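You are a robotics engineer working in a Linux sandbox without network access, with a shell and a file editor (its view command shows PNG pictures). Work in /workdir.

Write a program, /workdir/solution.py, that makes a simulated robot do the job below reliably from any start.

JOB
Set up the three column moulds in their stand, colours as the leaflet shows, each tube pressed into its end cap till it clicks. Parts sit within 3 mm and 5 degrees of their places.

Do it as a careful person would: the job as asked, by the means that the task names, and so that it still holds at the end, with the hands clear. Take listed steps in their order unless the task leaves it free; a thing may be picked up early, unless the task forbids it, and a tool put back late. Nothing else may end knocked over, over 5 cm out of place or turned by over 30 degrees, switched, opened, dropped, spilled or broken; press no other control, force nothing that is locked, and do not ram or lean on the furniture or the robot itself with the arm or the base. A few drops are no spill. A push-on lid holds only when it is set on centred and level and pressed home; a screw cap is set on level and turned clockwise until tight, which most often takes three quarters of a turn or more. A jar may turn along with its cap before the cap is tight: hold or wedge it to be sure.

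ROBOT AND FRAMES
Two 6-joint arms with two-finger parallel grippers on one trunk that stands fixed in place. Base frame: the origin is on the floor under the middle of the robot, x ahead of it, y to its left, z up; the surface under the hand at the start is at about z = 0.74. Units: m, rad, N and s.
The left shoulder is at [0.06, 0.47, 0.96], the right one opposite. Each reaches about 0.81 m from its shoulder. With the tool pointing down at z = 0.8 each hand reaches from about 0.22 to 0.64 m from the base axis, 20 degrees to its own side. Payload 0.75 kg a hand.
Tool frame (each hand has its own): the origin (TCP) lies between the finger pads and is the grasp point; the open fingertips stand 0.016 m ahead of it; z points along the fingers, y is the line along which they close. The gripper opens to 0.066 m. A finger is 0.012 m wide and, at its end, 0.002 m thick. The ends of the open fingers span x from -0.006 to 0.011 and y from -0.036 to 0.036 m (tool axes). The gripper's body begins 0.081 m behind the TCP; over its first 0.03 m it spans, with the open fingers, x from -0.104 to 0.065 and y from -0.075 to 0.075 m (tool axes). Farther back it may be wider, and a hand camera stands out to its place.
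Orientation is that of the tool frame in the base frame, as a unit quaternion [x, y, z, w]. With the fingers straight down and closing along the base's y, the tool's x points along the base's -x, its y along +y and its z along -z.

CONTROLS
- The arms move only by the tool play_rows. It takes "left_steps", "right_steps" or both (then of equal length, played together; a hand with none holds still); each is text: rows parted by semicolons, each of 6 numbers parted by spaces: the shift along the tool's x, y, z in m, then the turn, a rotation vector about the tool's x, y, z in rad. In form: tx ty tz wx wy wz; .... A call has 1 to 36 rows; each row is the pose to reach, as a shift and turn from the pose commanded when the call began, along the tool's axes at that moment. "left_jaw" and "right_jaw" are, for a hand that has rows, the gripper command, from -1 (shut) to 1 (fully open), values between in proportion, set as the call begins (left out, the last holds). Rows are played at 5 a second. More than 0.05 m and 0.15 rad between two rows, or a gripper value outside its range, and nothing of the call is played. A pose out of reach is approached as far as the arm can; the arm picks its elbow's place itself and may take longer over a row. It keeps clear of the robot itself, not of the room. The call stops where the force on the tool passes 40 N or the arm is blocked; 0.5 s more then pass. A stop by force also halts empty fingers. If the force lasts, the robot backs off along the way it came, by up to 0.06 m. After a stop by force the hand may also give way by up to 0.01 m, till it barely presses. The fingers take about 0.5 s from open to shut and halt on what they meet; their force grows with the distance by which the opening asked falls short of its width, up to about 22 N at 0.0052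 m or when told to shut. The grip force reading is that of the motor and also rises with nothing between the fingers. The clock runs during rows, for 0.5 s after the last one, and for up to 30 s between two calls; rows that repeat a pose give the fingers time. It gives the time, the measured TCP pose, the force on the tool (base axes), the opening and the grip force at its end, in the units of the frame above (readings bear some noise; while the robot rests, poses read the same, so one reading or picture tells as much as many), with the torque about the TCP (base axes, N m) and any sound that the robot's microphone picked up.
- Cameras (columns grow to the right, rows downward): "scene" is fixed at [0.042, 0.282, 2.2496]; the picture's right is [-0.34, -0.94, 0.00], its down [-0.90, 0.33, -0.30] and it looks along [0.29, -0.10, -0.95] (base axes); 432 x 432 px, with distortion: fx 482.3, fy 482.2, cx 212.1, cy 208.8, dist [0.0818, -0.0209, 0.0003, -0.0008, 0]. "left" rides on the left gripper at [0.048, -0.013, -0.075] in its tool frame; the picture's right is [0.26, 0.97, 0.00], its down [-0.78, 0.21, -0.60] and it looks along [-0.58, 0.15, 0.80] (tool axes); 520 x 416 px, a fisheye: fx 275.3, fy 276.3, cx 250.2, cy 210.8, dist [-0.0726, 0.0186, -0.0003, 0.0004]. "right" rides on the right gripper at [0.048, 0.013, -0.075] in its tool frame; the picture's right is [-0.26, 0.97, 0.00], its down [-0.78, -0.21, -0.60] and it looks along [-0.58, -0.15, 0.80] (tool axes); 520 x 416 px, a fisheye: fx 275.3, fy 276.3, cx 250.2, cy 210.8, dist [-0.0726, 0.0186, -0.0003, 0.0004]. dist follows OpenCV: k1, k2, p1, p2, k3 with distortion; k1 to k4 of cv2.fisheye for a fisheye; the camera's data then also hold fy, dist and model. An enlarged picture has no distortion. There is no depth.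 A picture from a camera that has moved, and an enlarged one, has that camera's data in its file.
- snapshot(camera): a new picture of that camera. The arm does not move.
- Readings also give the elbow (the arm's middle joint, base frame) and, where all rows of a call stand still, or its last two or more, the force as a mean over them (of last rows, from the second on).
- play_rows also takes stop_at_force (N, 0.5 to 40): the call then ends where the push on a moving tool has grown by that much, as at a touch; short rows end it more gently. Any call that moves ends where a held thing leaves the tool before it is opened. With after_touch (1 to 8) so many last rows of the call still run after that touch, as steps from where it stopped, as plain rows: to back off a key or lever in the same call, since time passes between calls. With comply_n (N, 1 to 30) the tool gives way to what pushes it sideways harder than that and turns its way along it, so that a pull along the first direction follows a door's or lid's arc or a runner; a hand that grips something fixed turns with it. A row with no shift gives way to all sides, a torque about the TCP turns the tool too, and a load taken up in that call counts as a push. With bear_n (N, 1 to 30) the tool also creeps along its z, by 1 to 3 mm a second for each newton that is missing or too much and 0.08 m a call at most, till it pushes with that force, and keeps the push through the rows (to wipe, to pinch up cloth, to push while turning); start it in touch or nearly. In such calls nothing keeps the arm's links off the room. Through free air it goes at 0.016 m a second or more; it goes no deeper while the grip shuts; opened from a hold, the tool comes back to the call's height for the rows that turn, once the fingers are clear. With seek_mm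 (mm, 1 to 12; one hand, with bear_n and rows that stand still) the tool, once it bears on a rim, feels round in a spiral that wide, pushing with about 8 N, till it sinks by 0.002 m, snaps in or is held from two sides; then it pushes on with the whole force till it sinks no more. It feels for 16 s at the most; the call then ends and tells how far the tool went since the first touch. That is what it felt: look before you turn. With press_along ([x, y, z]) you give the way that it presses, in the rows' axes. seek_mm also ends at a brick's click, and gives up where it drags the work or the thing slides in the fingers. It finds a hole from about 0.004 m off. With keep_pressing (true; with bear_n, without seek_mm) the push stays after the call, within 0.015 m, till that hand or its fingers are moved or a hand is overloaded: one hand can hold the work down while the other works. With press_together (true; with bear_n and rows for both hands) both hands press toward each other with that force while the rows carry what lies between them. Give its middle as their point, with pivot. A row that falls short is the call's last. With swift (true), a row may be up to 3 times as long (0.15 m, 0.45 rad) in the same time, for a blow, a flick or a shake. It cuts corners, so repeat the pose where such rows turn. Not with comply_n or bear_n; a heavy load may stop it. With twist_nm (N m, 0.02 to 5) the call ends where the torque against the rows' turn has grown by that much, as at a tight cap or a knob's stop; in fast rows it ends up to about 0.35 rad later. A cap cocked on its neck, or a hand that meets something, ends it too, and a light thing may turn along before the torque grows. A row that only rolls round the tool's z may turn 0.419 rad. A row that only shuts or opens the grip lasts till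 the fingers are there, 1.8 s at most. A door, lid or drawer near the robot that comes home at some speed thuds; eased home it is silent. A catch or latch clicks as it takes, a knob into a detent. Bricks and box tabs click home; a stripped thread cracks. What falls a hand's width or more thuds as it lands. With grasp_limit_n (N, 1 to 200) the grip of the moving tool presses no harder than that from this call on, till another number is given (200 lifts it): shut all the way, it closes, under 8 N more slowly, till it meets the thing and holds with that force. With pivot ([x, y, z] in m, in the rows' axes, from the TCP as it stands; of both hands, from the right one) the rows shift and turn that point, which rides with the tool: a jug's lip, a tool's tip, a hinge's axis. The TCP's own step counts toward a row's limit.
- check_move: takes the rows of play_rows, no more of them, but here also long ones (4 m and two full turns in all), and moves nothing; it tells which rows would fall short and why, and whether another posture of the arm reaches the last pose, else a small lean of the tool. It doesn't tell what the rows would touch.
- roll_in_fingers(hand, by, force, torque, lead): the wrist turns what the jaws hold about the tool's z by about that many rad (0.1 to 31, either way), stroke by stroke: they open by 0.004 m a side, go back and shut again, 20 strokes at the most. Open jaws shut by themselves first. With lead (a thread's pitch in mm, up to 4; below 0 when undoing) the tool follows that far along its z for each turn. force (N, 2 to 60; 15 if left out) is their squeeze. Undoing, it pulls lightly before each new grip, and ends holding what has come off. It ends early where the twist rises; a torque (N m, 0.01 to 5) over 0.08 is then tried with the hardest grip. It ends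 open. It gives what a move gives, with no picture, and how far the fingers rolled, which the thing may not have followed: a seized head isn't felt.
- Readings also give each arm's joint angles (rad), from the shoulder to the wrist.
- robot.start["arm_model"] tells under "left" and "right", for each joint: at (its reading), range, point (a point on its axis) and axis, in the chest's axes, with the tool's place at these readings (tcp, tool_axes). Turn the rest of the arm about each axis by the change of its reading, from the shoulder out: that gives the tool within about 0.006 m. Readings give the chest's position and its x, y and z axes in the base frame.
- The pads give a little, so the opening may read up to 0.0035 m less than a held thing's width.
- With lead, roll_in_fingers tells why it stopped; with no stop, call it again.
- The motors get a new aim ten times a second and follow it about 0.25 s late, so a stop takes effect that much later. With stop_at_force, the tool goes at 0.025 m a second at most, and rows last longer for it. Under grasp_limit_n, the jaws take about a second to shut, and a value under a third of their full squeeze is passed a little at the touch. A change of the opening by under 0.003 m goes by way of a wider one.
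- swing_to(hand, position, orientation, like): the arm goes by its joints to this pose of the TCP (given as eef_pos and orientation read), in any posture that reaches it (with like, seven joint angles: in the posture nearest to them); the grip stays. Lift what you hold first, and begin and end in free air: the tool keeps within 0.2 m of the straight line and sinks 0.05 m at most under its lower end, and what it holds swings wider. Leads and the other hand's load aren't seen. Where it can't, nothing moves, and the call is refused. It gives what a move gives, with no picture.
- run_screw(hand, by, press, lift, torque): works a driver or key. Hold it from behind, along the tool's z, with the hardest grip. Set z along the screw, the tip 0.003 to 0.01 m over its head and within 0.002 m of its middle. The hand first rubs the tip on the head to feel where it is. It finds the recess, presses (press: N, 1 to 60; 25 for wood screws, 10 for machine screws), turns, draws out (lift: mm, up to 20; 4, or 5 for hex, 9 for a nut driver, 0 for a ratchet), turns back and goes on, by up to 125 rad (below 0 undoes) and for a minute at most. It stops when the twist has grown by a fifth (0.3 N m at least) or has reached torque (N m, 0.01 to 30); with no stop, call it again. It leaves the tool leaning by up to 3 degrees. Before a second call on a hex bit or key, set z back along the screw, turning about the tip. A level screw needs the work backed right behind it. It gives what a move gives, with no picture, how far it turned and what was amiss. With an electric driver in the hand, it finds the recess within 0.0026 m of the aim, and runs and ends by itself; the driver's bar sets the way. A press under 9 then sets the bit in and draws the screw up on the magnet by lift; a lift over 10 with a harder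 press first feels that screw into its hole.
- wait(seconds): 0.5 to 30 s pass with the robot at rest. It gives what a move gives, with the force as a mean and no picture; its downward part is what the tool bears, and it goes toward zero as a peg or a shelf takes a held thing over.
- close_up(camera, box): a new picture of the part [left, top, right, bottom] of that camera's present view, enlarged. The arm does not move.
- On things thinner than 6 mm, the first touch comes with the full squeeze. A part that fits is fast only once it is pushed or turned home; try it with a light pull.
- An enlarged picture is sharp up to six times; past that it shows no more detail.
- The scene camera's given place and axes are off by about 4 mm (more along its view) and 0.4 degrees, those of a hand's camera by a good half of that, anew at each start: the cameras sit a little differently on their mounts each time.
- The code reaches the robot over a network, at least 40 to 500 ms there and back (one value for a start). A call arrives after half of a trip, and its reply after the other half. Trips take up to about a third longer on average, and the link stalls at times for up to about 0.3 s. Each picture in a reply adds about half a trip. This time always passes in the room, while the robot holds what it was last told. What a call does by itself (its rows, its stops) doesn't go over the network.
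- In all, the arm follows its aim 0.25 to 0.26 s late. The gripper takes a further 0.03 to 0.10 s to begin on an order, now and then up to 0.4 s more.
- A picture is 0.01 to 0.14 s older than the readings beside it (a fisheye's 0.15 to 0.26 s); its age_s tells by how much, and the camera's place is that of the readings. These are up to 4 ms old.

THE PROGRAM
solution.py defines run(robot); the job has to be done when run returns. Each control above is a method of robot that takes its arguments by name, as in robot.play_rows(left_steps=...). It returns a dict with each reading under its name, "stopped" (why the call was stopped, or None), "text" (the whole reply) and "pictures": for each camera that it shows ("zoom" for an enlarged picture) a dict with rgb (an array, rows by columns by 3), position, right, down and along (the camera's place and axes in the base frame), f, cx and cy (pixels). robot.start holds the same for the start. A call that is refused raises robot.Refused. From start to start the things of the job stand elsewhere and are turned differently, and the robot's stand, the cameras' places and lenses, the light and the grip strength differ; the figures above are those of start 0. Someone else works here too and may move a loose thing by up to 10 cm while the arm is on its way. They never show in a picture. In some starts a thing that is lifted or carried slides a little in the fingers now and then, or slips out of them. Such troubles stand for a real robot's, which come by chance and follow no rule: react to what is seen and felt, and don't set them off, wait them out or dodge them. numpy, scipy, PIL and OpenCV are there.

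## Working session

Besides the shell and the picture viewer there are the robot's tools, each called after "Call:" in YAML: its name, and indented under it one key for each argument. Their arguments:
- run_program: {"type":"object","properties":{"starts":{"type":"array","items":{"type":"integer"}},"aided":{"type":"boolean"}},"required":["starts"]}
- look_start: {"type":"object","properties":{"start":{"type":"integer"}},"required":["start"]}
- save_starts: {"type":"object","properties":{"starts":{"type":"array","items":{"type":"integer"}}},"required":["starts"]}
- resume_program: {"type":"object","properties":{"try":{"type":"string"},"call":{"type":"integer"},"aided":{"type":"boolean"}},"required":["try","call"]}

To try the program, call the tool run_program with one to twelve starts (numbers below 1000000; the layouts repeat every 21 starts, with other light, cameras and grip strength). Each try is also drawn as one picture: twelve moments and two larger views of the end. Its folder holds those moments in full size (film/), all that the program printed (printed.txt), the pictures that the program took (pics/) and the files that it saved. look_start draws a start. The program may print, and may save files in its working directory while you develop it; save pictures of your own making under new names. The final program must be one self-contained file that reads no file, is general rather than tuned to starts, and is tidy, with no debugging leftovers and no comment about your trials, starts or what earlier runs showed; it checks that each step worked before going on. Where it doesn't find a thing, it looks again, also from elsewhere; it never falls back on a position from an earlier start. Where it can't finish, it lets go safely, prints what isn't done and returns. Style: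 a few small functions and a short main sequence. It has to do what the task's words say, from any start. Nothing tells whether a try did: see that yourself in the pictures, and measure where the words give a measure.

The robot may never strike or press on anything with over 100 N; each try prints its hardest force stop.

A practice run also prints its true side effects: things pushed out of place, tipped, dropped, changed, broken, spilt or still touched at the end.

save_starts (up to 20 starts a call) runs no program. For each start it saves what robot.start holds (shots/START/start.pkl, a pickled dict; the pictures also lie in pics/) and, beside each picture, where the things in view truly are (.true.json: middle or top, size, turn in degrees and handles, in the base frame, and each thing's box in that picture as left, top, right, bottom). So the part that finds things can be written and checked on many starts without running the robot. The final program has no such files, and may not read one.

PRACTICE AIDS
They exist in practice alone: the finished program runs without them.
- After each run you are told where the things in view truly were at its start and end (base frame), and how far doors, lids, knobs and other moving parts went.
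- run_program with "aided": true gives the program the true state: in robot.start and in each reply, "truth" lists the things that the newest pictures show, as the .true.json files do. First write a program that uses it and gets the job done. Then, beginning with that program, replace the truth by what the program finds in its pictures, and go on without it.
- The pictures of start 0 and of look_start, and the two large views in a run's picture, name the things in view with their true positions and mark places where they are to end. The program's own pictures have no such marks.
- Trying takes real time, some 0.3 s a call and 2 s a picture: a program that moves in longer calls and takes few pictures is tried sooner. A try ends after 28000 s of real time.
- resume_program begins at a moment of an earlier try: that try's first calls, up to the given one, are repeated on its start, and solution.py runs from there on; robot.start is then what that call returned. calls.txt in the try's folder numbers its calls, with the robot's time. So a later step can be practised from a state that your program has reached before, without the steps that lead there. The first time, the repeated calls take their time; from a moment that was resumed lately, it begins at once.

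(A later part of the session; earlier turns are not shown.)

```bash
cd /workdir && cat src/e_plan.py
```

```text
# ---------------------------------------------------------------- planning

# Ways to hold a part: place on it (y, z in mm), mm ahead of the TCP, least and most degrees off its axis, cost.
HOLDS = {"cap": [(0, 19, 8, 0, 56, 0), (0, 6, 8, 128, 144, 1)],
         "guide": [(0, 17.5, 8, 0, 56, 0), (0, 11.5, 8, 128, 144, 1)],
         "tube": [(0, 102, 5, 0, 64, 0), (0, 84, 4, 56, 104, 1), (0, 26, 4, 88, 136, 2)],
         "rod": [(0, 132, 4, 24, 80, 0), (0, 105, 12, 48, 96, 2), (0, 45, 10, 64, 144, 3)],
         "yoke": [(y, 8, 8, 0, 48, 0) for y in (-PITCH / 2, PITCH / 2)]}
WIDTH = {"cap": 0.057, "guide": 0.055, "tube": 0.053, "rod": 0.008, "yoke": 0.022}
# What a part goes into or over on its way down, and how high over its seat it is when it gets there.
GATES = {"cap": [("stand", 0.0075)], "yoke": [("stand", 0.021)], "tube": [("yoke", 0.067), ("cap", 0.0213)],
         "rod": [("tube", 0.11)], "guide": [("rod", 0.042), ("tube", 0.008)]}
RISE = 0.04
Plan = namedtuple("Plan", "cost arm hold pick_spin put_spin goal")


def gape(part):
    return min(OPEN, WIDTH[part.kind] + 0.024)


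def room(things, points):
    """How much room the points have to the things and the table."""
    low, high = points.reshape(-1, 3).min(0), points.reshape(-1, 3).max(0)
    near = [t for t in things if t.kind not in ROUND or norm(t.middle - t.middle.clip(low, high)) < 0.11]
    return np.minimum(distance(near, points), points[..., 2] - TABLE_Z)


def strain(q):
    """How awkward postures are; infinite if they are out of reach."""
    _, lift, elbow, twist, pitch, roll = np.moveaxis(q, -1, 0)
    cost = (np.exp((0.55 - elbow) / 0.1) + np.exp((elbow - 2.6) / 0.1) + np.exp((lift - 1.15) / 0.03) + np.exp((0.27 - pitch) / 0.08)
            + 0.15 * twist ** 2 + 0.06 * roll ** 2 + np.exp((abs(roll) - 2.9) / 0.06))
    return np.nan_to_num(cost, nan=np.inf)


def crowding(things, arm, q, opening):
    """How near the arm comes to things in these postures; infinite if it would touch."""
    gaps = room(things, arm.body(q, opening))
    gaps[..., 2 * len(FINGER):] -= 0.004
    return np.where(gaps.min(-1) < -0.001, np.inf, 0.5 * np.exp(-gaps / 0.004).sum(-1))


def holds(kind):
    for y, z, ahead, least, most, cost in HOLDS[kind]:
        for lean in {k * a for a in range(least, most + 1, 8) for k in (-1, 1)}:
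            hold = shift((0, y * MM, z * MM)) @ turn(Y, np.pi - np.radians(lean)) @ shift((-4 * MM, 0, -ahead * MM))
            yield hold, cost + ((abs(lean) - 24) / 60) ** 2


def plan_move(bench, arm, part, start, goal, depth=0.0):
    """The best way for the arm to take the part from start and lower it by depth into the goal."""
    things = bench.things(part)
    spins = turn(Z, np.arange(0, 2 * np.pi, np.pi / 18 if part.kind in ROUND else np.pi))
    ends = [shift(np.outer((0, 0.5, 1), Z * rise))[:, None] @ pose @ spins
            for pose, rise in ((start, RISE), (shift(Z * 0.002) @ goal, max(RISE, depth + 0.02)))]
    options = []
    for hold, cost in holds(part.kind):
        postures = np.array([arm.solve(poses @ hold) for poses in ends])
        costs = strain(postures).max(1) + cost / 2
        options.append((costs.min(1).sum(), hold, postures, costs))
    best = Plan(np.inf, arm, None, None, None, goal)
    for bound, hold, postures, costs in sorted(options, key=lambda option: option[0]):
        if bound >= best.cost:
            break
        for q, cost in zip(postures, costs):
            cost[cost < np.inf] += crowding(things, arm, q[:, cost < np.inf], gape(part)).max(0)
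        if costs.min(1).sum() < best.cost:
            best = Plan(costs.min(1).sum(), arm, hold, *spins[costs.argmin(1)], goal)
    return best


def free_spots(bench, part, arms, radius):
    """A few level, empty places on the board or just before it, handy for the arms."""
    edge = SHAPES["board"][0].size[0] * MM
    rows = [(x, 0) for x in np.linspace(radius - edge, edge - radius, 9)] + [(-edge - 0.036, TABLE_Z - BOARD_Z)] * (radius < 0.04)
    spots = apply(bench.board.pose, np.array([(x, y, z) for x, z in rows for y in np.arange(radius - 0.42, 0.42 - radius, 0.02)]))
    battens = Thing("battens", "wooden", bench.board.pose @ shift((-0.085, 0, 0)))
    space = distance([battens, *bench.things(part, bench.board)], spots + Z * 0.012) - radius
    cost = np.max([abs(norm((spots - arm.shoulder)[:, :2], axis=1) - 0.45) for arm in arms], axis=0) + 0.15 * np.exp(-space / 0.02)
    chosen = []
    for k in np.argsort(cost + 0.06 * (spots[:, 2] < BOARD_Z - 0.004)):
        if space[k] > 0.004 and len(chosen) < 4 and all(norm(spots[k] - spot) > 0.05 for spot in chosen):
            chosen.append(spots[k])
    return chosen


def plan_next(bench, part, goal):
    """The part's next move: into its goal, else to a place from where a hand can take it on."""
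    def best(plans):
        return min(plans, key=lambda plan: plan.cost, default=Plan(np.inf, *[None] * 5))

    def by_way_of(first, pose, onward):
        plan = plan_move(bench, first, part, part.pose, pose)
        return plan._replace(cost=plan.cost + 3 + onward(pose).cost) if plan.cost < np.inf else plan

    def finish(pose):
        return best(plan_move(bench, arm, part, pose, goal, GATES[part.kind][0][1]) for arm in bench.arms)

    plan = finish(part.pose) if tilt(part.pose) < 0.7 else best([])
    near = min(bench.arms, key=lambda arm: norm(arm.shoulder - part.middle))
    if plan.cost > 8 and part.kind in ROUND:
        far = min(bench.arms, key=lambda arm: norm(arm.shoulder - goal[:3, 3]))
        plan = best([plan, *(by_way_of(near, shift(spot), finish) for spot in free_spots(bench, part, (near, far), 0.034))])
    if plan.cost == np.inf and part.kind in ROUND:
        plan = best(plan_move(bench, near, part, part.pose, pose) for pose in lying_poses(bench, part, near))
    if plan.cost == np.inf:
        raise Setback(f"no hand can take the {part} where it is")
    DEV.say("plan", part, plan)  #DEV
    return plan


def lying_poses(bench, part, arm):
    """Places to lay the part on its side, across the arm's way, so that it can be stood up from there."""
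    for spot, side in product(free_spots(bench, part, [arm], HEIGHT[part.kind] * MM / 2 + 0.03), (-1.2, 0, 1.2)):
        away = spot - arm.shoulder
        attitude = turn(Z, np.arctan2(away[1], away[0]) + side) @ turn(Y, -LYING[part.kind])
        yield bench.rested(part.at(shift(spot - part.at(attitude).middle) @ attitude))


def spaced(arm, corners):
    """Postures along the way through the corners, a row apart, gently at both ends."""
    tools = arm.tool(corners)
    lengths = [max(norm(difference(a, b)[:3]) / 0.034, norm(p - q) / 0.15, 0.01) for a, b, p, q in zip(tools, tools[1:], corners, corners[1:])]
    marks = np.r_[0, np.cumsum(lengths)]
    steps = np.minimum(1, 0.35 * np.minimum(k := np.arange(1, int(marks[-1]) + 4), k[::-1]))
    return np.stack([np.interp(np.cumsum(steps) / steps.sum() * marks[-1], marks, joint) for joint in corners.T], 1)


def travel(bench, arm, goal):
    """Takes the arm, with what it holds, to a posture by the shortest of some detours that is clear."""
    if abs(goal - arm.q).max() < 0.03:
        return
    things, other = bench.things(), cKDTree(bench.other(arm).body(bench.other(arm).q))
    load = surface(arm.held.at(arm.grip)) if arm.held else np.zeros((1, 3))

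    def gaps(path):
        points = np.concatenate([arm.body(path), apply(arm.tool(path), load)], 1)
        return np.minimum(room(things, points).min(1), other.query(points[:, ::3], distance_upper_bound=0.08)[0].min(1) - 0.03)

    def detours(q):
        inward = -np.array([np.cos(q[0]), np.sin(q[0]), 0])
        moves = [Z * up + inward * back for up in (0, 0.03, 0.06, 0.1, 0.15, 0.21) for back in (0, 0.05, 0.13) if up or back]
        return [q, *(p for p in arm.solve(shift(moves) @ arm.tool(q)) if abs(p - q).max() < 1.5)]

    ways = [np.array([arm.q, a, b, goal]) for a in detours(arm.q) for b in detours(goal)]
    ends, end_gaps, best = arm.tool(ways[0][::3])[:, None, :3, 3], gaps(ways[0][::3])[:, None], (-np.inf, None)
    for way in sorted(ways, key=lambda way: norm(np.diff(way, axis=0) * (1, 1, 1, 0.3, 0.3, 0.3), axis=1).sum()):
        path = spaced(arm, way)
        wanted = (end_gaps - 0.003 + 0.15 * norm(arm.tool(path)[:, :3, 3] - ends, axis=2)).min(0).clip(None, 0.025)
        best = max(best, ((gaps(path) - wanted).min(), path), key=lambda option: option[0])
        if best[0] >= 0:
            break
    DEV.say("travel", arm.name, "spare %.3f rows %d" % (best[0], len(best[1])))  #DEV
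    if best[0] < -0.02:
        raise Setback(f"the {arm.name} arm has no clear way")
    arm.follow(best[1])


def vantages(bench, arm, target, ranges, busy=np.full((1, 3), 9.0)):
    """Clear postures in which the arm's camera looks down at the target from one of the ranges."""
    sight = turn(Y, 0.25)[:3, :3] @ unit(-arm.mount[:3, 3])
    bearing = np.arctan2(*(target - arm.shoulder)[1::-1])
    stances = [(lean, 0) for lean in (0.15, 0.3, 0.45, 0.6)] + [(lean, roll) for lean in (0.85, 1.0, 1.15) for roll in (-2.8, 2.8)]
    q = arm.solve(np.array([shift(target) @ turn(Z, bearing + side) @ turn(Y, np.pi - lean) @ turn(Z, roll) @ shift(-arm.mount[:3, 3] - reach * sight)
                            for side in np.arange(-0.75, 0.8, 0.25) for lean, roll in stances for reach in ranges]))
    q = q[strain(q) < 2.5]
    points = arm.body(q, OPEN)[:, ::2]
    return q[(room(bench.things(), points).min(1) > 0.025) & (cKDTree(busy).query(points, distance_upper_bound=0.1)[0].min(1) > 0.065)]


def calibrate(bench, arm):
    """Finds how the hand's camera sits by its fingers, then how the arm's readings are off by views of the stand."""
    options = vantages(bench, arm, bench.stand.middle, (0.26, 0.33, 0.4))
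    chosen = [options[np.argmax(arm.tool(options)[:, 2, 3] - abs(options[:, 5]))]]
    while len(chosen) < 3:
        chosen.append(options[np.argmax(norm(options[:, None] - chosen, axis=2).min(1) - 9 * (options[:, 5] * arm.side < -2))])
    for q in chosen:
        travel(bench, arm, q)
        if not arm.sightings:
            view = close_up(bench.robot, arm.name, arm.mount, 0 * Z, 0.055)
            fingers = Thing("fingers", "black", np.eye(4))
            fit = locate(view, fingers, loose(0.003, 0.002), 0.007, (), depths_and_rolls(view, fingers, 0.06, 0))
            DEV.say("fingers", fit)  #DEV
            arm.mount = inv(fit.pose) @ arm.mount if fit.share > 0.6 else arm.mount
        steadied(bench, arm, bench.stand.middle, 0.16, rough=len(arm.sightings) < 3)
    if len(arm.sightings) < 2:
        raise Setback(f"the {arm.name} camera does not find the stand")


def steadied(bench, arm, centre, radius, rough=False):
    """A view by the arm's camera, its pose corrected by the stand in it; None if the stand isn't made out."""
    view, stand, screens = arm.look(centre, radius), bench.stand, bench.things(bench.stand, bench.board)
    for spread, slack in [(0.045, loose(0.02, 0.1))] * rough + [(0.012, loose(0.005, 0.02))]:
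        variants = depths_and_rolls(view, stand, *((0.06, 0.12) if spread > 0.02 else (0, 0.02)))
        fit = locate(view, stand, slack, spread, screens, variants)
        view.pose = stand.pose @ inv(fit.pose) @ view.pose
    DEV.say("steadied", arm.name, "%.2f" % fit.share, difference(view.pose @ inv(arm.mount), arm.tool()))  #DEV
    if fit.share < 0.5:
        return None
    arm.learn(view.pose)
    return view
```

```bash
cd /workdir && cat src/f_job.py src/z_dev.py dev/x4.py build.py
```

```text
# ---------------------------------------------------------------- the job

def make_way(bench, arm, postures):
    """Draws the other arm aside if it is near any of the postures."""
    other = bench.other(arm)
    if cKDTree(np.vstack(arm.body(postures))).query(other.body(other.q))[0].min() < 0.06:
        travel(bench, other, other.parked)


def best_vantage(bench, part, plan, postures):
    """The posture from which the other hand's camera sees most of the part as it goes into its place."""
    arm, watcher = plan.arm, bench.other(plan.arm)
    entering = part.at(shift(Z * GATES[part.kind][0][1]) @ plan.goal)
    busy = np.vstack([*arm.body(postures, OPEN), surface(entering) + Z * 0.03])
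    options = vantages(bench, watcher, entering.pose[:3, 3], np.add((0.15, 0.19, 0.24, 0.3), 0.8 * extent(part.kind)), busy)
    hand = arm.body(postures[-1], WIDTH[part.kind])

    def merit(q):
        eye = (watcher.tool(q) @ watcher.mount)[:3, 3]
        clear = cKDTree(unit(hand - eye)).query(unit(surface(entering) - eye))[0] > 0.05
        sight = eye - entering.pose[:3, 3]
        return clear.mean() - 2 * norm(sight) - abs(unit(sight)[2] - 0.8) - 0.04 * norm(q - watcher.q) - 0.05 * strain(q)

    if not len(options):
        raise Setback(f"there is no view of the place for the {part}")
    return max(options, key=merit)


def eyed(bench, arm, part, slack, spread, variants=leans()):
    """The part's pose as the camera of the hand over it shows it."""
    view = arm.look((part.middle + arm.tool()[:3, 3]) / 2, 0.03 + extent(part.kind))
    fit = locate(view, part, slack, spread, bench.things(part, bench.board) + arm.screens()[1:], variants)
    DEV.say("eyed", part, fit, difference(fit.pose, part.pose))  #DEV
    if fit.share < 0.5:
        part.pose = None
        raise Setback(f"the {part} is not where it was")
    return fit.pose


def take(bench, part, plan):
    """Picks up the part under the hand."""
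    arm = plan.arm

    def grasp(rise):
        return shift(Z * rise) @ part.pose @ plan.pick_spin @ plan.hold

    part.pose = eyed(bench, arm, part, loose(0.008, 0.1, 0.003), 0.02, leans(0.2) if part.kind in ("cap", "guide") else leans())
    arm.settle(grasp(0.02), within=0.002)
    part.pose = eyed(bench, arm, part, loose(0.003, 0.03), 0.004)
    arm.settle(grasp(0))
    arm.jaws(0)
    DEV.say("shut %.4f" % arm.width, difference(arm.tool(), grasp(0)))  #DEV
    arm.held, arm.grip = part, inv(arm.tool()) @ part.pose
    arm.slide(grasp(RISE))
    check_grip(arm)
    part.pose = arm.tool() @ arm.grip
    if part.kind != "rod":
        arm.grip = inv(arm.tool()) @ eyed(bench, arm, part, loose(0.003, 0.06), 0.005, leans(0.1))


def check_grip(arm):
    if abs(arm.width + 0.002 - WIDTH[arm.held.kind]) > (0.0035 if arm.held.kind == "rod" else 0.007):
        part, arm.held.pose, arm.held = arm.held, None, None
        raise Setback(f"the {part} is not in the fingers")


def watch(bench, arm, eye, part, target, height):
    """Fits the target and the part in the other hand's view; gives where the part is at that height over its seat."""
    wanted = shift(Z * height) @ bench.seat(part.kind, part.slot)
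    view = close_up(bench.robot, bench.other(arm).name, eye, part.middle - Z * 0.02, 0.045 + extent(part.kind))
    screens = bench.things(part, target, bench.board) + arm.screens()
    seen = locate(view, target, loose(0.001, 0.01, 0.0003), 0.003, screens + [part])
    fit = locate(view, part, loose(0.003, 0.05), 0.008, screens + [target], leans(0.08))
    DEV.say("watch", target.kind, "%.2f" % seen.share, difference(seen.pose, target.pose), part.kind, "%.2f" % fit.share, difference(fit.pose, part.pose))  #DEV
    if fit.share < 0.45:
        raise Setback(f"the {part} can't be made out over its place")
    part.pose = fit.pose
    if arm.held:
        arm.grip = inv(arm.tool()) @ fit.pose
    if seen.share > 0.45:
        wanted[:3, 3] = apply(seen.pose @ inv(target.pose if target is bench.stand else bench.seat(target.kind, target.slot)), wanted[:3, 3])
    DEV.say("   off", offset(part.pose, wanted, part.kind == "yoke"), arm.force)  #DEV
    return wanted


def thread(bench, arm, eye, target, height):
    """Lines the held part up just over the target and lowers it till it has gone in."""
    part = arm.held
    spin = 4 if part.kind == "yoke" else 0

    def look():
        check_grip(arm)
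        part.pose = arm.tool() @ arm.grip
        return watch(bench, arm, eye, part, target, height)

    mouth = look()
    for _ in range(5):
        for _ in range(3):
            arm.settle(shift(Z * 0.004) @ mouth, arm.grip, spin, 0.0004)
            mouth = look()
            if norm(offset(part.pose, mouth, spin) * (1, 1, 0, 0.02, 0.02, 0.03 * spin)) < 0.0006:
                break
        arm.slide(shift(Z * -0.007) @ mouth, arm.grip, spin, 0.002, free=False)
        mouth = look()
        if part.pose[2, 3] < mouth[2, 3] - 0.004:
            return mouth
    raise Setback(f"the {part} does not go into its place")


def release(arm):
    part, arm.held = arm.held, None
    part.pose = arm.tool() @ arm.grip
    arm.jaws(gape(part))
    arm.slide(shift(Z * RISE) @ arm.tool())


def move(bench, part, slot):
    """Takes the part one move on toward its slot; sets its slot once it is seen to be seated."""
    seat = bench.seat(part.kind, slot)
    plan = plan_next(bench, part, seat)
    arm, watcher, final = plan.arm, bench.other(plan.arm), plan.goal is seat
    top = max(RISE, final * GATES[part.kind][0][1] + 0.02)
    postures = arm.solve(np.array([shift(Z * rise) @ pose @ plan.hold for pose, rises in (
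        (part.pose @ plan.pick_spin, (RISE, 0)), (plan.goal @ plan.put_spin, (top, 0.002, top - 0.018))) for rise in rises]))
    make_way(bench, arm, postures[:2] if final else postures)
    travel(bench, arm, postures[0])
    arm.jaws(gape(part))
    if final:
        travel(bench, watcher, best_vantage(bench, part, plan, postures))
        view = steadied(bench, watcher, bench.stand.middle, 0.16)
    take(bench, part, plan)
    travel(bench, arm, arm.towards(shift(Z * top) @ plan.goal @ plan.put_spin @ inv(plan.pick_spin), arm.grip, q=postures[2]))
    check_grip(arm)
    if not final:
        arm.settle(shift(Z * 0.006) @ plan.goal, arm.grip, 0)
        arm.slide(plan.goal, arm.grip, 0, 0.002, free=False)
        return release(arm)
    part.slot = slot
    for kind, height in GATES[part.kind]:
        target = next(t for t in (bench.stand, *bench.parts) if t.kind == kind and (t.slot == slot or kind not in ROUND))
        mouth = thread(bench, arm, view.pose, target, height)
    arm.slide(shift(Z * -height) @ mouth, arm.grip, 0, 0.004, free=False)
    release(arm)
    watch(bench, arm, view.pose, part, target, 0)
    DEV.say("PLACED", part, offset(part.pose, seat), DEV.true(part))  #DEV


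def run(robot):
    pass


# ---------------------------------------------------------------- development harness
import pickle, time, traceback


class Dev:
    views = 4

    def __init__(self):
        self.log, self.t0, self.n, self.zooms, self.truth, self.clock, self.spent = [], time.time(), 0, 0, [], 0, {}

    def fmt(self, a):
        if isinstance(a, Fit):
            return f"fit[{self.fmt(a.pose)} s{a.share:.2f} n{a.count:.0f}]"
        if isinstance(a, Plan):
            z = a.hold[:3, 2]
            return f"plan[{a.cost:.1f} {a.arm.name} h{a.hold[2, 3] * 1000:.0f} lean{np.degrees(np.arctan2(z[0], -z[2])):.0f} goal {self.fmt(a.goal)}]"
        if isinstance(a, np.ndarray) and a.shape == (4, 4):
            return "(%.1f %.1f %.1f t%.1f)" % (*(a[:3, 3] * 1000), np.degrees(tilt(a)))
        if isinstance(a, np.ndarray) and a.shape == (6,):
            return "<%.1f %.1f %.1f|%.1f %.1f %.1f>" % (*(a[:3] * 1000), *np.degrees(a[3:]))
        return str(a)

    def say(self, *a):
        line = f"#{self.n} z{self.zooms} {self.clock:.0f}s/{time.time() - self.t0:.0f} " + " ".join(map(self.fmt, a))
        with open("trace.txt", "a") as f:
            f.write(line + "\n")

    def note(self, *a):
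        self.log.append((self.n, self.zooms) + a)

    def fit(self, view, thing, best, screens):
        pack = lambda t: (t.kind, t.colour, t.pose)
        self.note("fit", view.lens.get("number"), view.pose, pack(thing), tuple(best), [pack(t) for t in screens])

    def true(self, thing):
        ts = [t for t in self.truth if t["name"].endswith(thing.kind)]
        t = min(ts, key=lambda t: norm(t["centre"] - thing.middle), default=None)
        return t and f"true({t['centre'][0] * 1000:.0f} {t['centre'][1] * 1000:.0f} {t['centre'][2] * 1000:.0f} t{t['tilt']})"

    def state(self, bench):
        pack = lambda t: (t.pose, t.slot)
        arms = [{k: (bench.parts.index(v) if isinstance(v, Thing) else list(v) if isinstance(v, list) else v) for k, v in vars(a).items() if k not in ("robot", "sounds")} for a in bench.arms]
        self.note("state", bench.camera, [pack(t) for t in (bench.stand, bench.board, bench.leaflet, *bench.parts)], arms)
        self.say("STATE")
        self.save()

    def restore(self, bench, run, call):
        log = pickle.load(open(f"/workdir/runs/{run}/log.pkl", "rb"))
        _, _, _, bench.camera, things, arms = [e for e in log if e[2] == "state" and e[0] == call][-1]
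        for t, (pose, slot) in zip((bench.stand, bench.board, bench.leaflet, *bench.parts), things):
            t.pose, t.slot = pose, slot
        for a, d in zip(bench.arms, arms):
            vars(a).update(d)
            a.held = None if a.held is None else bench.parts[a.held]
        self.n = call

    def save(self):
        pickle.dump(self.log, open("log.pkl", "wb"))


class Spy:
    def __init__(self, robot):
        self.robot, self.start, self.Refused = robot, dict(robot.start), robot.Refused
        DEV.truth = robot.start.get("truth", [])

    def __getattr__(self, name):
        def call(**k):
            t = time.time()
            r = getattr(self.robot, name)(**k)
            DEV.n += 1
            DEV.spent[name] = DEV.spent.get(name, 0) + time.time() - t
            DEV.truth, DEV.clock = r.get("truth", DEV.truth), r.get("clock", DEV.clock)
            if "zoom" in r.get("pictures", {}):
                DEV.zooms += 1
                r["pictures"]["zoom"]["number"] = DEV.zooms
            DEV.note("call", name, k, {a: b for a, b in r.items() if a != "pictures"})
            extra = [l for l in r["text"].split("\n") if not l.startswith(("left_", "right_", "clock", "chest", "left joints", "right joints"))]
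            if extra and name != "close_up":
                DEV.say("REPLY", name, r["stopped"], extra)
            return r
        return call


DEV = Dev()
job = run


def run(robot):
    try:
        spy = Spy(robot)
        if "arm_model" in robot.start and len(robot.start.get("pictures", {})) == 3:
            pickle.dump(robot.start, open("start.pkl", "wb"))
        (globals().get("experiment") or job)(spy)
    except Exception:
        DEV.say(traceback.format_exc())
        print(traceback.format_exc()[-700:])
    finally:
        DEV.say("END", {k: round(v) for k, v in DEV.spent.items()})
        DEV.save()
def experiment(robot):
    bench=Bench(robot)
    survey(bench)
    for arm in bench.arms:
        calibrate(bench,arm)
        if arm.side>0: travel(bench,arm,arm.parked)
    DEV.state(bench)
    for slot in (2,1,0):
        part=min((p for p in bench.parts if p.kind=='cap' and p.slot is None),key=lambda p:norm(p.middle-bench.stand.middle))
        while part.slot is None: move(bench,part,slot)
        DEV.state(bench)
    move(bench,bench.parts[0],1)
    DEV.state(bench)
"""build.py [dev [experiment.py] | final]"""
import sys,glob
mode=sys.argv[1] if len(sys.argv)>1 else 'dev'
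s=''.join(open(f).read() for f in sorted(glob.glob('/workdir/src/[a-y]_*.py')))
lib=s+open('/workdir/src/z_dev.py').read()
open('/workdir/dev/lib.py','w').write(lib)
if mode=='final':
    s=''.join(l for l in s.splitlines(True) if not l.rstrip().endswith('#DEV'));assert 'DEV' not in s
else: s=lib+''.join(open(f).read() for f in sys.argv[2:])
compile(s,'solution.py','exec');open('/workdir/solution.py','w').write(s);print(len(s.splitlines()),'lines')
```

```bash
cd /workdir && cat tr.sh dev/sub.py dev/ld.py dev/l1.py dev/p1.py dev/l6.py && ./tr.sh 013_start6 | cut -c1-210 | tail -110
```

```text
#!/bin/bash
# tr.sh run [grep -v pattern] : trace without survey
grep -v "inspect\|FOUND\|${2:-travel}" /workdir/runs/$1/trace.txt | cut -c1-${3:-190}
import re
def sub(f,a,b):
    f='/workdir/src/'+f;s=open(f).read();assert s.count(a)==1,(f,s.count(a),a);open(f,'w').write(s.replace(a,b))
def put(f,name,new):
    """replace a def (top level or method) by name"""
    f='/workdir/src/'+f;L=open(f).read().split('\n')
    i=[k for k,l in enumerate(L) if re.match(r'\s*def '+name+r'\(',l)];assert len(i)==1,(f,name,i);i=i[0]
    ind=len(L[i])-len(L[i].lstrip());j=i+1
    while j<len(L) and (not L[j].strip() or len(L[j])-len(L[j].lstrip())>ind): j+=1
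    if new:
        while not L[j-1].strip(): j-=1
    open(f,'w').write('\n'.join(L[:i]+(new.strip('\n').split('\n') if new else [])+L[j:]))
"""helpers to load a run"""
import sys,glob,json;sys.path.insert(0,'/workdir/dev');sys.path.insert(0,'/workdir')
from lib import *
from mont import mont
np.set_printoptions(precision=1,suppress=True,linewidth=200)
class Run:
    def __init__(s,name):
        s.dir=sorted(glob.glob(f'/workdir/runs/{name}*'))[0];s.log=pickle.load(open(s.dir+'/log.pkl','rb'));s.zs=sorted(glob.glob(s.dir+'/pics/*_zoom.png'),key=lambda f:int(f.split('/')[-1].split('_')[0]))
    def pic(s,n):
        f=s.zs[n-1];d=json.load(open(f[:-4]+'.json'));d['rgb']=cv2.imread(f)[...,::-1].copy();d['number']=n;return d
    def notes(s,k): return [e for e in s.log if e[2]==k]
    def draw(s,e,scale=1):
        _,_,_,n,vp,t,fit,scr=e;v=View(s.pic(n),vp);im=cv2.resize(v.rgb[...,::-1],None,fx=scale,fy=scale,interpolation=cv2.INTER_CUBIC)
        for pose,c in((t[2],(0,0,255)),(fit[0],(0,255,0))):
            for p in v.outline([Thing(t[0],t[1],pose)],[Thing(*x) for x in scr])[1]: cv2.circle(im,tuple((((p+.5)*scale-.5)*16).astype(int)),10,c,-1,cv2.LINE_AA,4)
        cv2.putText(im,f'z{n} {t[0]} {fit[1]:.2f}',(3,14),0,.5,(255,0,255),1);return im
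if __name__=='__main__':
    r=Run(sys.argv[1]);cols,size=int(sys.argv[2]),int(sys.argv[3]);ims=[]
    for a in sys.argv[4:]:
        n,_,k=a.partition(':');n=int(n);es=[e for e in r.notes('fit') if e[3]==n and e[5][0].startswith(k)] if k!='raw' else []
        if es: ims.append(r.draw(es[-1],max(1,size/520)))
        else:
            im=r.pic(n)['rgb'][...,::-1].copy();cv2.putText(im,f'z{n}',(3,14),0,.5,(255,0,255),1);ims.append(im)
    cv2.imwrite('/tmp/m.png',mont(ims,cols,size))
import pickle,sys,numpy as np,glob
log=pickle.load(open(glob.glob(f'/workdir/runs/{sys.argv[1]}/log.pkl')[0],'rb'))
F=lambda v:' '.join('%3.0f'%x for x in v*1000)
for e in log:
    if e[2]=='follow' and int(sys.argv[2])<=e[0]<=int(sys.argv[3]):
        n,z,_,name,q,d,miss,bias,fr,diff,free=e[:11]
        print(n,name[0],'d',F(d),'|m',F(miss),'|b',F(bias),'|f',F(fr),'|mm',(diff[:3]*1000).round(1),'' if free else 'C')
print(q.round(2))
from fake import *
for n in map(int,sys.argv[1:]):
    f=Fake.__new__(Fake);f.start=pickle.load(open(f'/workdir/runs/012_start{n}/start.pkl','rb'));b=Bench(f)
    b.camera,ps=pickle.load(open(f'/tmp/w/survey{n}.pkl','rb'))
    for t,p in zip((b.stand,b.board,b.leaflet,*b.parts),ps): t.pose=p
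    o=f'{n}:';t0=time.time()
    for kind in SEAT:
        for slot in ((1,) if kind=='yoke' else (2,1,0) if kind in('cap','tube') else (0,1,2)):
            part=min((p for p in b.parts if p.kind==kind and p.slot is None and (p.colour not in PAINTS or p.colour==PAINTS[slot])),key=lambda p:norm(p.middle-b.stand.middle))
            o+=f' {kind}{slot}'
            for k in range(4):
                seat=b.seat(kind,slot)
                try: plan=plan_next(b,part,seat)
                except Setback as e: o+=' FAIL';break
                z=plan.hold[:3,2];o+=f'[{plan.arm.name[0]}{plan.cost:.1f} h{plan.hold[2,3]*1000:.0f} {np.degrees(np.arctan2(z[0],-z[2])):.0f}]'
                if plan.goal is seat:
                    top=max(RISE,GATES[kind][0][1]+.02);postures = plan.arm.solve(np.array([shift(Z * rise) @ pose @ plan.hold for pose, rises in ((part.pose @ plan.pick_spin, (RISE, 0)), (plan.goal @ plan.put_spin, (top, 0.002, top - 0.018))) for rise in rises]))
                    try: best_vantage(b,part,plan,postures)
                    except Setback: o+='NOVIEW'
                    break
                part.pose=plan.goal
            part.pose,part.slot=seat,slot
    print(o,'%.0fs'%(time.time()-t0))
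from ld import *
r=Run('013_start0');calls={e[0]:e for e in r.notes('call')}
fits=r.notes('fit')
for n in(68,75,81,83,90,97,99,104,111,116,118,125):
    T=[t for t in calls[n][5].get('truth',[]) if t['name']=='end cap' and t['centre'][1]<.1]
    st,cap=[[e for e in fits if e[0]==n and e[5][0]==k][-1][6][0] for k in('stand','cap')]
    rel=inv(st)@cap@shift(Z*.012)
    print(n,'fit',(rel[:3,3]*1000),'true',T and (np.array(T[0]['centre'])-(.552,.12,.749))*1000,T and T[0]['tilt'],'eef',(np.array(calls[n-1][5]['left_eef_pos'])-(.552,.12,.749))*1000,calls[n-1][5]['right_eef_pos'])
print(calls[68][5].keys(),T)
#26 z23 52s/66 fingers fit[(3.2 -1.8 -2.5 t0.1) s0.98 n144]
#27 z24 52s/68 steadied left 0.93 <-7.3 0.8 0.0|-1.1 0.8 -0.4>
#30 z25 64s/76 steadied left 0.92 <-0.2 -1.1 -0.3|-0.4 -0.3 0.1>
#34 z26 83s/88 steadied left 0.96 <0.4 -0.2 0.4|0.2 0.0 -0.1>
#38 z27 104s/98 fingers fit[(4.1 -1.0 -4.1 t0.0) s0.99 n146]
#39 z28 104s/100 steadied right 0.86 <-4.1 -3.8 -2.2|-1.5 0.6 -2.8>
#42 z29 116s/108 steadied right 0.88 <-1.0 4.2 0.3|-0.0 -0.3 0.3>
#45 z30 133s/118 steadied right 0.94 <-1.6 0.2 -0.7|-0.1 -0.0 0.1>
#45 z30 133s/118 STATE
#45 z30 133s/119 plan orange cap plan[3.4 left h27 lean48 goal (544.0 -52.9 759.5 t0.0)]
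#50 z31 157s/131 steadied right 0.94 <-0.6 0.8 1.5|-0.2 0.1 -0.1>
#51 z32 157s/133 eyed orange cap fit[(389.2 237.6 745.7 t0.2) s0.94 n170] <-0.6 3.1 -3.3|0.2 -0.2 0.0>
#55 z33 163s/136 eyed orange cap fit[(391.1 235.7 747.8 t0.4) s0.88 n148] <1.9 -1.9 2.1|-0.3 -0.2 -0.0>
#62 z33 173s/144 shut 0.0550 <-0.7 1.3 -0.8|0.2 0.0 -0.2>
#64 z34 176s/147 eyed orange cap fit[(393.2 235.3 790.5 t1.4) s0.86 n117] <0.6 1.5 1.3|-0.2 -0.3 -0.0>
#66 z35 184s/154 watch stand 0.86 <0.4 1.3 1.5|0.3 0.1 0.2> cap 0.82 <0.7 0.3 -0.1|0.2 -0.8 0.0>
#66 z35 184s/154    off <0.6 2.2 26.0|0.7 -0.2 0.0> [-2.3  1.7  0.5]
#73 z36 193s/163 watch stand 0.87 <0.5 0.7 1.3|0.1 0.1 0.1> cap 0.86 <-0.9 -1.1 0.2|-0.3 0.1 0.0>
#73 z36 193s/163    off <-1.4 0.4 2.3|-0.0 0.3 0.0> [0.2 0.5 0. ]
#80 z37 203s/172 watch stand 0.86 <0.2 0.9 1.0|0.1 0.2 0.1> cap 0.90 <0.1 0.5 -0.4|0.1 0.1 0.1>
#80 z37 203s/172    off <0.4 1.5 3.7|0.6 0.1 -0.0> [-1.5  1.8 -1.6]
#86 z38 211s/180 watch stand 0.87 <0.2 0.7 0.9|0.1 0.2 0.1> cap 0.88 <-0.2 -0.1 -0.2|0.0 0.0 0.0>
#86 z38 211s/180    off <0.0 0.2 4.4|-0.1 0.3 0.0> [ 0.6 -0.1 -0.3]
#88 z39 214s/184 watch stand 0.86 <0.2 0.4 0.9|0.0 0.2 0.1> cap 0.87 <-0.0 -0.2 0.3|0.0 -0.1 0.0>
#88 z39 214s/184    off <0.7 -0.5 -3.8|0.2 -0.1 0.0> [-1.5  0.9 -0.7]
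#95 z40 223s/192 watch stand 0.89 <0.1 0.6 0.8|0.1 0.2 0.1> cap 0.87 <-0.2 -0.1 -0.2|-0.1 0.2 -0.0>
#95 z40 223s/192    off <0.3 -0.2 3.6|-0.1 -0.0 0.0> [-1.3  1.4  0.1]
#97 z41 226s/197 watch stand 0.90 <0.0 0.5 0.8|0.0 0.3 0.1> cap 0.94 <-0.1 -0.1 0.2|-0.1 -0.2 0.0>
#97 z41 226s/197    off <-0.7 -0.6 -6.0|-0.2 -0.1 0.0> [-0.1 -0.5 -0.8]
#101 z42 232s/202 watch stand 0.88 <0.0 0.7 0.9|0.2 0.3 0.1> cap 0.91 <-0.1 0.3 -0.7|0.6 0.3 -0.0>
#101 z42 232s/202    off <-0.2 -1.5 0.9|0.2 0.2 -0.0> [ 1.4 -3.5 -1.3]
#101 z42 232s/202 PLACED orange cap <0.0 -0.9 1.6|0.2 0.2 -0.0> true(552 -53 771 t0)
#101 z42 232s/202 STATE
#101 z42 232s/202 plan orange cap plan[2.0 left h28 lean32 goal (544.3 19.1 759.5 t0.0)]
#105 z43 243s/209 steadied right 0.94 <-0.1 -0.1 -0.0|-0.4 0.2 -0.2>
#106 z44 243s/210 eyed orange cap fit[(391.4 320.7 748.1 t0.3) s0.88 n158] <1.0 0.1 -0.9|0.2 -0.2 -0.0>
#108 z45 246s/212 eyed orange cap fit[(392.0 320.7 748.1 t0.5) s0.86 n150] <0.6 0.0 -0.0|0.0 -0.2 -0.0>
#115 z45 256s/218 shut 0.0559 <-0.0 -0.9 0.6|-0.2 -0.1 0.2>
#117 z46 258s/221 eyed orange cap fit[(393.8 320.9 792.3 t1.1) s0.78 n119] <0.3 0.1 0.3|0.2 -0.2 0.0>
#119 z47 265s/227 watch stand 0.90 <-1.3 -1.0 -0.7|-0.2 0.2 0.0> cap 0.88 <-2.1 0.4 -1.0|0.7 0.7 0.1>
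#119 z47 265s/227    off <-2.8 4.8 25.6|1.7 1.5 -0.0> [-3.2  4.2 -1.2]
#126 z48 274s/235 watch stand 0.86 <-1.5 -1.0 -0.9|-0.4 0.2 0.0> cap 0.89 <-0.5 -0.2 -0.1|-0.0 0.2 0.0>
#126 z48 274s/235    off <-0.1 -0.5 5.4|-0.1 0.2 0.0> [ 0.8 -0.2 -1. ]
#128 z49 277s/239 watch stand 0.84 <-1.6 -1.1 -0.9|-0.3 0.2 -0.0> cap 0.95 <-0.3 -1.1 1.0|-0.3 -0.2 -0.0>
#128 z49 277s/239    off <0.5 -1.0 -5.3|-0.3 -0.1 0.0> [ 1.5 -1.  -1.2]
#132 z50 283s/244 watch stand 0.80 <-1.7 -1.1 -0.9|-0.4 0.1 0.0> cap 0.95 <0.4 -0.7 -1.6|-0.3 0.3 -0.0>
#132 z50 283s/244    off <0.2 -0.7 -0.1|-0.3 0.3 0.0> [-0.3 -0.5 -1.2]
#132 z50 283s/244 PLACED orange cap <-1.5 -1.8 -1.0|-0.3 0.3 0.0> true(552 19 771 t0)
#132 z50 283s/244 STATE
#132 z50 283s/244 plan orange cap plan[2.5 left h28 lean16 goal (544.5 91.1 759.5 t0.0)]
#136 z51 294s/251 steadied right 0.66 <-0.4 0.5 0.0|-0.3 -0.2 -0.2>
#137 z52 294s/253 eyed orange cap fit[(393.7 408.5 748.7 t0.2) s0.92 n170] <3.0 2.0 -0.3|-0.2 0.0 -0.0>
#140 z53 298s/255 eyed orange cap fit[(394.1 408.2 748.7 t0.2) s0.89 n162] <0.3 -0.2 0.0|-0.0 -0.0 -0.0>
#144 z53 304s/258 shut 0.0552 <0.0 -0.5 -0.2|-0.1 -0.0 -0.2>
#146 z54 306s/261 eyed orange cap fit[(392.6 410.0 789.3 t0.3) s0.87 n145] <-0.1 0.0 0.1|0.1 -0.0 0.0>
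#148 z55 313s/267 watch stand 0.60 <-2.7 -4.2 -0.7|-2.4 0.5 -0.2> cap 0.80 <-2.7 0.6 -7.1|0.2 0.9 -0.0>
#148 z55 313s/267    off <4.3 10.0 33.3|1.2 0.2 -0.0> [-5.   3.4 -0.9]
#155 z56 322s/275 watch stand 0.33 <0.5 1.0 0.3|0.8 -0.6 0.8> cap 0.89 <-0.8 -1.2 -0.7|-0.0 -0.4 -0.0>
#155 z56 322s/275    off <-2.0 -5.0 -0.6|0.1 -0.7 0.0> [ 3.2 -3.2 -0.2]
#162 z57 332s/284 watch stand 0.52 <0.1 2.0 0.3|0.6 -0.4 0.6> cap 0.83 <0.1 0.0 -1.2|-0.0 0.1 -0.0>
#162 z57 332s/284    off <0.1 -0.5 -0.9|0.1 0.2 -0.0> [ 0.8  0.  -0.4]
#164 z58 334s/287 watch stand 0.35 <-0.9 -1.6 -0.2|-1.2 0.1 0.6> cap 0.88 <-0.3 -0.4 -0.2|-0.1 -0.2 0.0>
#164 z58 334s/287    off <-2.6 2.7 -6.6|0.1 -0.0 0.0> [-1.6  0.4 -0.1]
#168 z59 340s/292 watch stand 0.35 <-0.3 1.4 0.2|0.2 -0.6 0.4> cap 0.95 <-0.2 -2.0 -8.7|-0.7 -7.9 0.2>
#168 z59 340s/292    off <0.5 -2.9 -4.0|-0.8 -8.1 0.0> [ 4.5 -3.5  0.3]
#168 z59 340s/292 PLACED orange cap <0.5 -2.9 -4.0|-0.8 -8.1 0.0> true(554 92 775 t9)
#168 z59 340s/292 STATE
#168 z59 340s/292 plan wooden yoke plan[0.8 left h17 lean32 goal (544.3 19.1 817.0 t0.0)]
#172 z60 351s/299 steadied right 0.87 <-0.5 -0.2 0.8|0.1 0.2 0.0>
#173 z61 351s/300 eyed wooden yoke fit[(388.8 20.7 756.9 t0.3) s0.92 n339] <-0.7 1.0 -2.1|-0.2 0.3 0.0>
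#175 z62 353s/302 eyed wooden yoke fit[(389.3 20.2 758.3 t0.3) s0.91 n216] <0.6 -0.5 1.4|-0.1 -0.1 0.0>
#177 z62 357s/304 shut 0.0196 <0.5 -0.4 0.2|-0.0 -0.1 -0.1>
#179 z63 359s/307 eyed wooden yoke fit[(389.3 18.7 803.6 t0.7) s0.97 n57] <0.2 -1.0 0.2|0.1 -0.5 0.1>
#181 z64 363s/312 watch stand 0.75 <-0.0 0.9 0.1|0.3 -0.0 -0.0> yoke 0.87 <-0.2 0.7 2.2|0.1 0.5 0.0>
#181 z64 363s/312    off <-1.2 0.7 19.6|0.2 1.2 -0.0> [-0.9  0.7 -1.4]
#188 z65 372s/321 watch stand 0.76 <0.1 0.2 0.0|-0.1 -0.1 0.0> yoke 0.90 <0.2 -0.0 -1.6|0.0 0.1 0.1>
#188 z65 372s/321    off <-0.5 -0.2 1.4|-0.0 0.3 0.0> [-1.   1.1 -2.8]
#190 z66 375s/325 watch stand 0.78 <0.1 -0.0 -0.0|-0.2 -0.3 0.0> yoke 0.89 <-0.3 -0.5 -0.4|-0.0 0.1 -0.0>
#190 z66 375s/325    off <-0.1 -0.3 -4.8|-0.2 0.1 0.0> [-3.6  4.3 -2. ]
#194 z67 382s/332 watch stand 0.77 <-0.2 -0.2 -0.1|-0.2 0.0 0.1> yoke 0.89 <-0.1 -0.2 -3.7|0.2 0.6 0.1>
#194 z67 382s/332    off <0.2 -0.4 -0.4|0.0 0.4 0.1> [ 2.5 -3.9  0.2]
#194 z67 382s/332 PLACED wooden yoke <-0.0 -0.4 -0.4|0.0 0.4 -0.0> true(552 20 823 t0)
#194 z67 382s/332 STATE
#194 z67 382s/332 END {'play_rows': 209, 'close_up': 60}
```

View /workdir/start0/pics/000_scene.png

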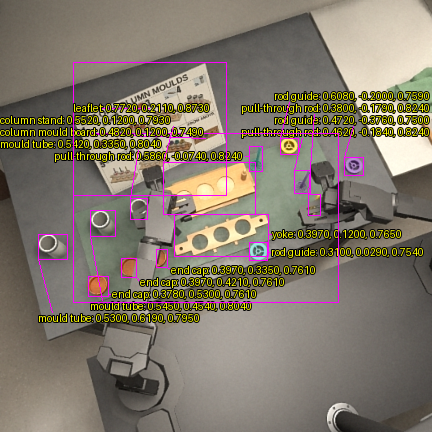

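```bash
cd /workdir/dev && python3 l1.py 013_start6 64 132
```

```text
65 l d 196 616 -1327 -1989 -292 3085 |m  -5  -8   4  -1 -11   1 |b   2  -1   2   3   2   1 |f   5  17   7   6   4   5 |mm [ 0.8  2.9 -5.1] 
67 l d  -7  40   1 -22 -53  -0 |m   6  -5   2  -0  -1  -3 |b  -1  -5   4   2  -4   1 |f   5  17   7   6   4   5 |mm [-3.3 -2.6 -2.5] 
68 l d   6  -5   2  -2  -0  -1 |m  -0  -5   2   0   1   2 |b   3  -8   6   2  -5  -1 |f   4  16   7   6   4   5 |mm [ 0.2  0.3 -2.4] 
69 l d  -0  -5   2   1   1   1 |m   1  -3  -1  -3  -0  -1 |b   2 -10   7   3  -4   1 |f   3  17   7   5   4   5 |mm [-0.8  0.4 -2.6] 
70 l d   1  -3  -1  -2  -1  -2 |m  -1  -3   6  -7  -2   5 |b   3 -12   6   1  -4   0 |f   3  18   7   5   4   5 |mm [ 1.3  0.5 -0.3] 
71 l d  -2  -3   7  -4  -4   0 |m  -1  -3  -0   0   5   2 |b   2 -13   9  -3  -6   3 |f   3  19   5   7   5   3 |mm [ 0.9  0.7 -1.4] 
72 l d  -1  -3  -0   2   4   0 |m  -1  -2  -0   3  -5  -7 |b   1 -15   9  -3  -3   4 |f   3  19   5   6   4   3 |mm [-0.4  0.8 -1.8] 
74 l d   1   1  -8   5   4   0 |m  -1   1  -4  -8  -2   7 |b   1 -16   9  -1  -6   1 |f   4  20   5   7   3   3 |mm [ 0.2  1.8 -1.5] 
75 l d  -2   0  -3  -3  -4  -1 |m   2   1  -1   5   7  -4 |b  -0 -15   6  -6  -7   5 |f   3  20   6   5   2   5 |mm [-0.2 -1.3  1.1] 
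76 l d   2   1  -1   3   8  -1 |m  -1  -2   7   5  -8  -3 |b   1 -15   6  -3  -3   3 |f   3  20   6   4   1   6 |mm [ 0.2 -0.3  0.4] 
77 l d  -1  -2   6   1  -6   4 |m   1  -1  -6   1   8  -5 |b   0 -16  10  -0  -7   1 |f   2  19   5   5   1   7 |mm [-0.3  0.7 -2.5] 
78 l d   1  -1  -7  -0   9  -4 |m   0  -1  -3   3  -2   3 |b   1 -17   6   0  -3  -2 |f   2  20   3   5   1   6 |mm [-1.2  0.4 -1.9] 
79 l d   0  -1  -3   3  -2   3 |m   1   1   1 -23  -4  21 |b   1 -17   4   2  -4  -0 |f   2  20   4   5   1   5 |mm [ 0.2  0.9 -0.1] 
81 l d  -3  -2   8  -9 -16  -0 |m   1  -1  -1  19   2 -20 |b   1 -16   5 -11  -6  11 |f   2  20   4   1   2  10 |mm [-1.4 -1.6 -0.4] 
82 l d   4   0  -4   5   8  -0 |m  -1   0  -4   5   6  -3 |b   2 -17   5  -0  -5   0 |f   2  20   3   1   2  10 |mm [ 0.4  0.4 -0.5] 
83 l d  -0   1  -4   3   7  -1 |m  -0   0  -2   0  -7   4 |b   1 -17   2   2  -2  -2 |f   2  20   4   2   3  10 |mm [-1.4  0.6 -1.6] 
84 l d  -0  -0  -2   1  -7   3 |m  -0   0  -2  -5   5  -0 |b   1 -17   1   2  -5   1 |f   2  20   5   2   1   9 |mm [ 0.8  0.5 -0.1] 
85 l d  -1   0  -2  -3   4  -3 |m  -0   1   0  -3  -1   9 |b   1 -17   0  -0  -2   1 |f   2  20   6   1   1   9 |mm [0.3 0.2 0.5] 
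87 l d  -3  21  -2  -3 -23   4 |m   0   1  10 -18 -10  18 |b   1 -16   0  -2  -3   5 |f   2  20   5   2   1   7 |mm [ 0.8 -0.7  3. ] C
89 l d   1 -20  13  -2   6  -0 |m  -2  -7  12 -11  -8  10 |b   1 -16   0  -2  -3   5 |f   2  20   5   2   1   7 |mm [ 1.3  0.4 -1.3] 
90 l d  -2  -7  13  -6 -11   2 |m   0  -3   4   8   2 -15 |b   0 -20   7  -8  -7  11 |f   2  22   8   4   1   7 |mm [ 0.2 -1.2  0.4] 
91 l d   2  -2   2  -1   5  -2 |m  -2   4  -8  15   5 -13 |b   1 -21   9  -3  -7   2 |f   1  22   9   2   1   3 |mm [-0.   0.8  0.3] 
92 l d  -0   5 -10   6   9  -0 |m  -0   5  -9  -8  -2  11 |b  -0 -19   5   5  -4  -5 |f   1  21   7   1   2   6 |mm [-0.9  1.6 -0.5] 
93 l d  -1   4  -7  -0  -5   0 |m  -1   3   2  -5  -3   2 |b  -0 -17  -0   1  -5   1 |f   1  23  10   1   2   6 |mm [1.2 0.3 2.5] 
94 l d  -2   3   3  -3  -4  -1 |m   1  -1  -1  -3   5   2 |b  -1 -15   1  -2  -7   2 |f   1  23   9   1   2   6 |mm [ 0.3  0.  -0.4] 
96 l d  -2  19  -1  -4 -18   1 |m   0   2  -1   7  -2  -6 |b  -1 -15   1  -4  -4   4 |f   1  23   9   2   1   6 |mm [-0.6 -0.5  0.8] C
98 l d   2   5  -7   3   5  -1 |m   1  -0   3  10   1  -8 |b  -1 -15   1  -4  -4   4 |f   1  23   9   2   1   6 |mm [-0.1 -1.4  1.5] C
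100 l d   0 -76  11  64  58 -70 |m   2   1   1   5   1  -4 |b  -1 -15   1  -4  -4   4 |f   1  23   9   2   1   6 |mm [-0.9 -1.7  1.8] 
102 l d  70 -576 1043 1040 613 -2870 |m  -1   5  -1  11   6  -6 |b   0 -14   1  -1  -3   1 |f   1  23   9   3   1   7 |mm [-0.7 -1.6  0.6] 
104 r d 121 141 -266 -69  16 148 |m   0   3  -8  -2   2   1 |b  -0  -9   3  -1  -6   2 |f   4  20  12   7   7  10 |mm [-1.1 -0.6 -0.9] 
107 l d  -1  59   1  35 -38 -48 |m  -1  -2  -2   3   6   3 |b  -0 -11   0   5  -0  -2 |f   1  23   9   3   1   7 |mm [-0.6 -0.3 -1.7] 
109 l d  -1  50  -3  26 -35 -36 |m   4   1   7   5  -2  -3 |b  -0 -13  -0   7   3   0 |f   1  22   9   4   1   6 |mm [ 0.6 -3.1  1.2] 
110 l d   4   1   7   5  -2  -3 |m   3  -0   2  -3   1   6 |b   2 -12   3   9   2  -2 |f   1  22   7   5   2   6 |mm [ 0.8 -1.4  0.3] 
111 l d   3  -0   2  -3   1   6 |m  -2   0  -4   4   3  -8 |b   3 -12   4   7   3   1 |f   2  22   7   4   1   5 |mm [-1.2  1.3 -1. ] 
112 l d  -2   0  -4   4   3  -8 |m  -1   1   1  -3   2   2 |b   2 -12   2   9   4  -3 |f   1  22   6   3   2   3 |mm [ 1.2 -0.   0.4] 
113 l d  -1   1   1  -3   2   2 |m   2   1  -3   1   0  -1 |b   1 -12   2   8   5  -3 |f   1  22   6   3   3   3 |mm [-1.4  0.  -0.3] 
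114 l d   2   1  -3   1   0  -1 |m   1   1   2   4  -0  -1 |b   2 -11   0   8   5  -3 |f   1  23   5   2   3   2 |mm [ 0.  -0.9  0.4] 
116 l d   1 -99  -1 -34  83  72 |m  -1  13  -1   1   1  -0 |b   3 -11   1  10   5  -4 |f   1  23   5   3   3   3 |mm [ 1.3 -0.7  4.5] 
118 l d -24 487 -969 -725 -351 2526 |m  -1  -8   1  -7 -14   6 |b   2  -3   1  11   6  -4 |f   1  20   5   3   3   3 |mm [-1.6  3.  -6.6] 
120 l d  -3  30  31 -12 -100   6 |m  -3  -8   9  -0  -4  -1 |b   2  -8   1   7  -2  -1 |f   1  20   5   3   3   3 |mm [ 1.5  1.  -2.4] 
121 l d  -2  -8   9  -1  -4   1 |m  -1  -7  -2   4   3  -6 |b   0 -12   6   7  -4  -2 |f   2  18   7   3   4   2 |mm [-0.9  0.9 -5.1] 
122 l d  -0  -7  -3   0   3  -0 |m  -0  -2  -2  -5  -1  -2 |b  -0 -16   5   9  -3  -5 |f   2  19   7   2   3   1 |mm [-0.4  1.2 -2.4] 
123 l d  -0  -2  -2  -5  -1  -3 |m  -0  -1   1   1   2   2 |b  -0 -17   4   6  -3  -6 |f   2  20   7   2   3   1 |mm [ 0.3 -0.3 -0.2] 
124 l d  -0  -1   1   1   2   1 |m  -0   2  -7  -4   1   3 |b  -0 -18   4   6  -2  -5 |f   2  20   7   2   3   1 |mm [-0.7  1.5 -1.3] 
125 l d  -1   2  -7  -1   1  -1 |m  -0   1   2   2  -3  -1 |b  -0 -17   0   4  -1  -3 |f   2  20   5   1   3   2 |mm [ 0.2 -0.2  1.3] 
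127 l d  -0  20   5   1 -26   3 |m  -1  -2   7  -2  -6   3 |b  -0 -16   1   5  -3  -4 |f   2  20   5   1   2   2 |mm [0.7 0.1 0.5] C
129 l d   0   3   1   2   1   1 |m   1   3  -1  -3  -3   6 |b  -0 -16   1   5  -3  -4 |f   2  20   5   1   2   2 |mm [-0.3 -0.2  1.5] C
131 l d   0 -66 -11  11  77 -13 |m   1   2   0  -8   1  11 |b  -0 -16   1   5  -3  -4 |f   2  20   5   1   2   2 |mm [0.5 0.1 1.3] 
[-0.73  0.92  0.98 -0.08  0.68  0.19]
```

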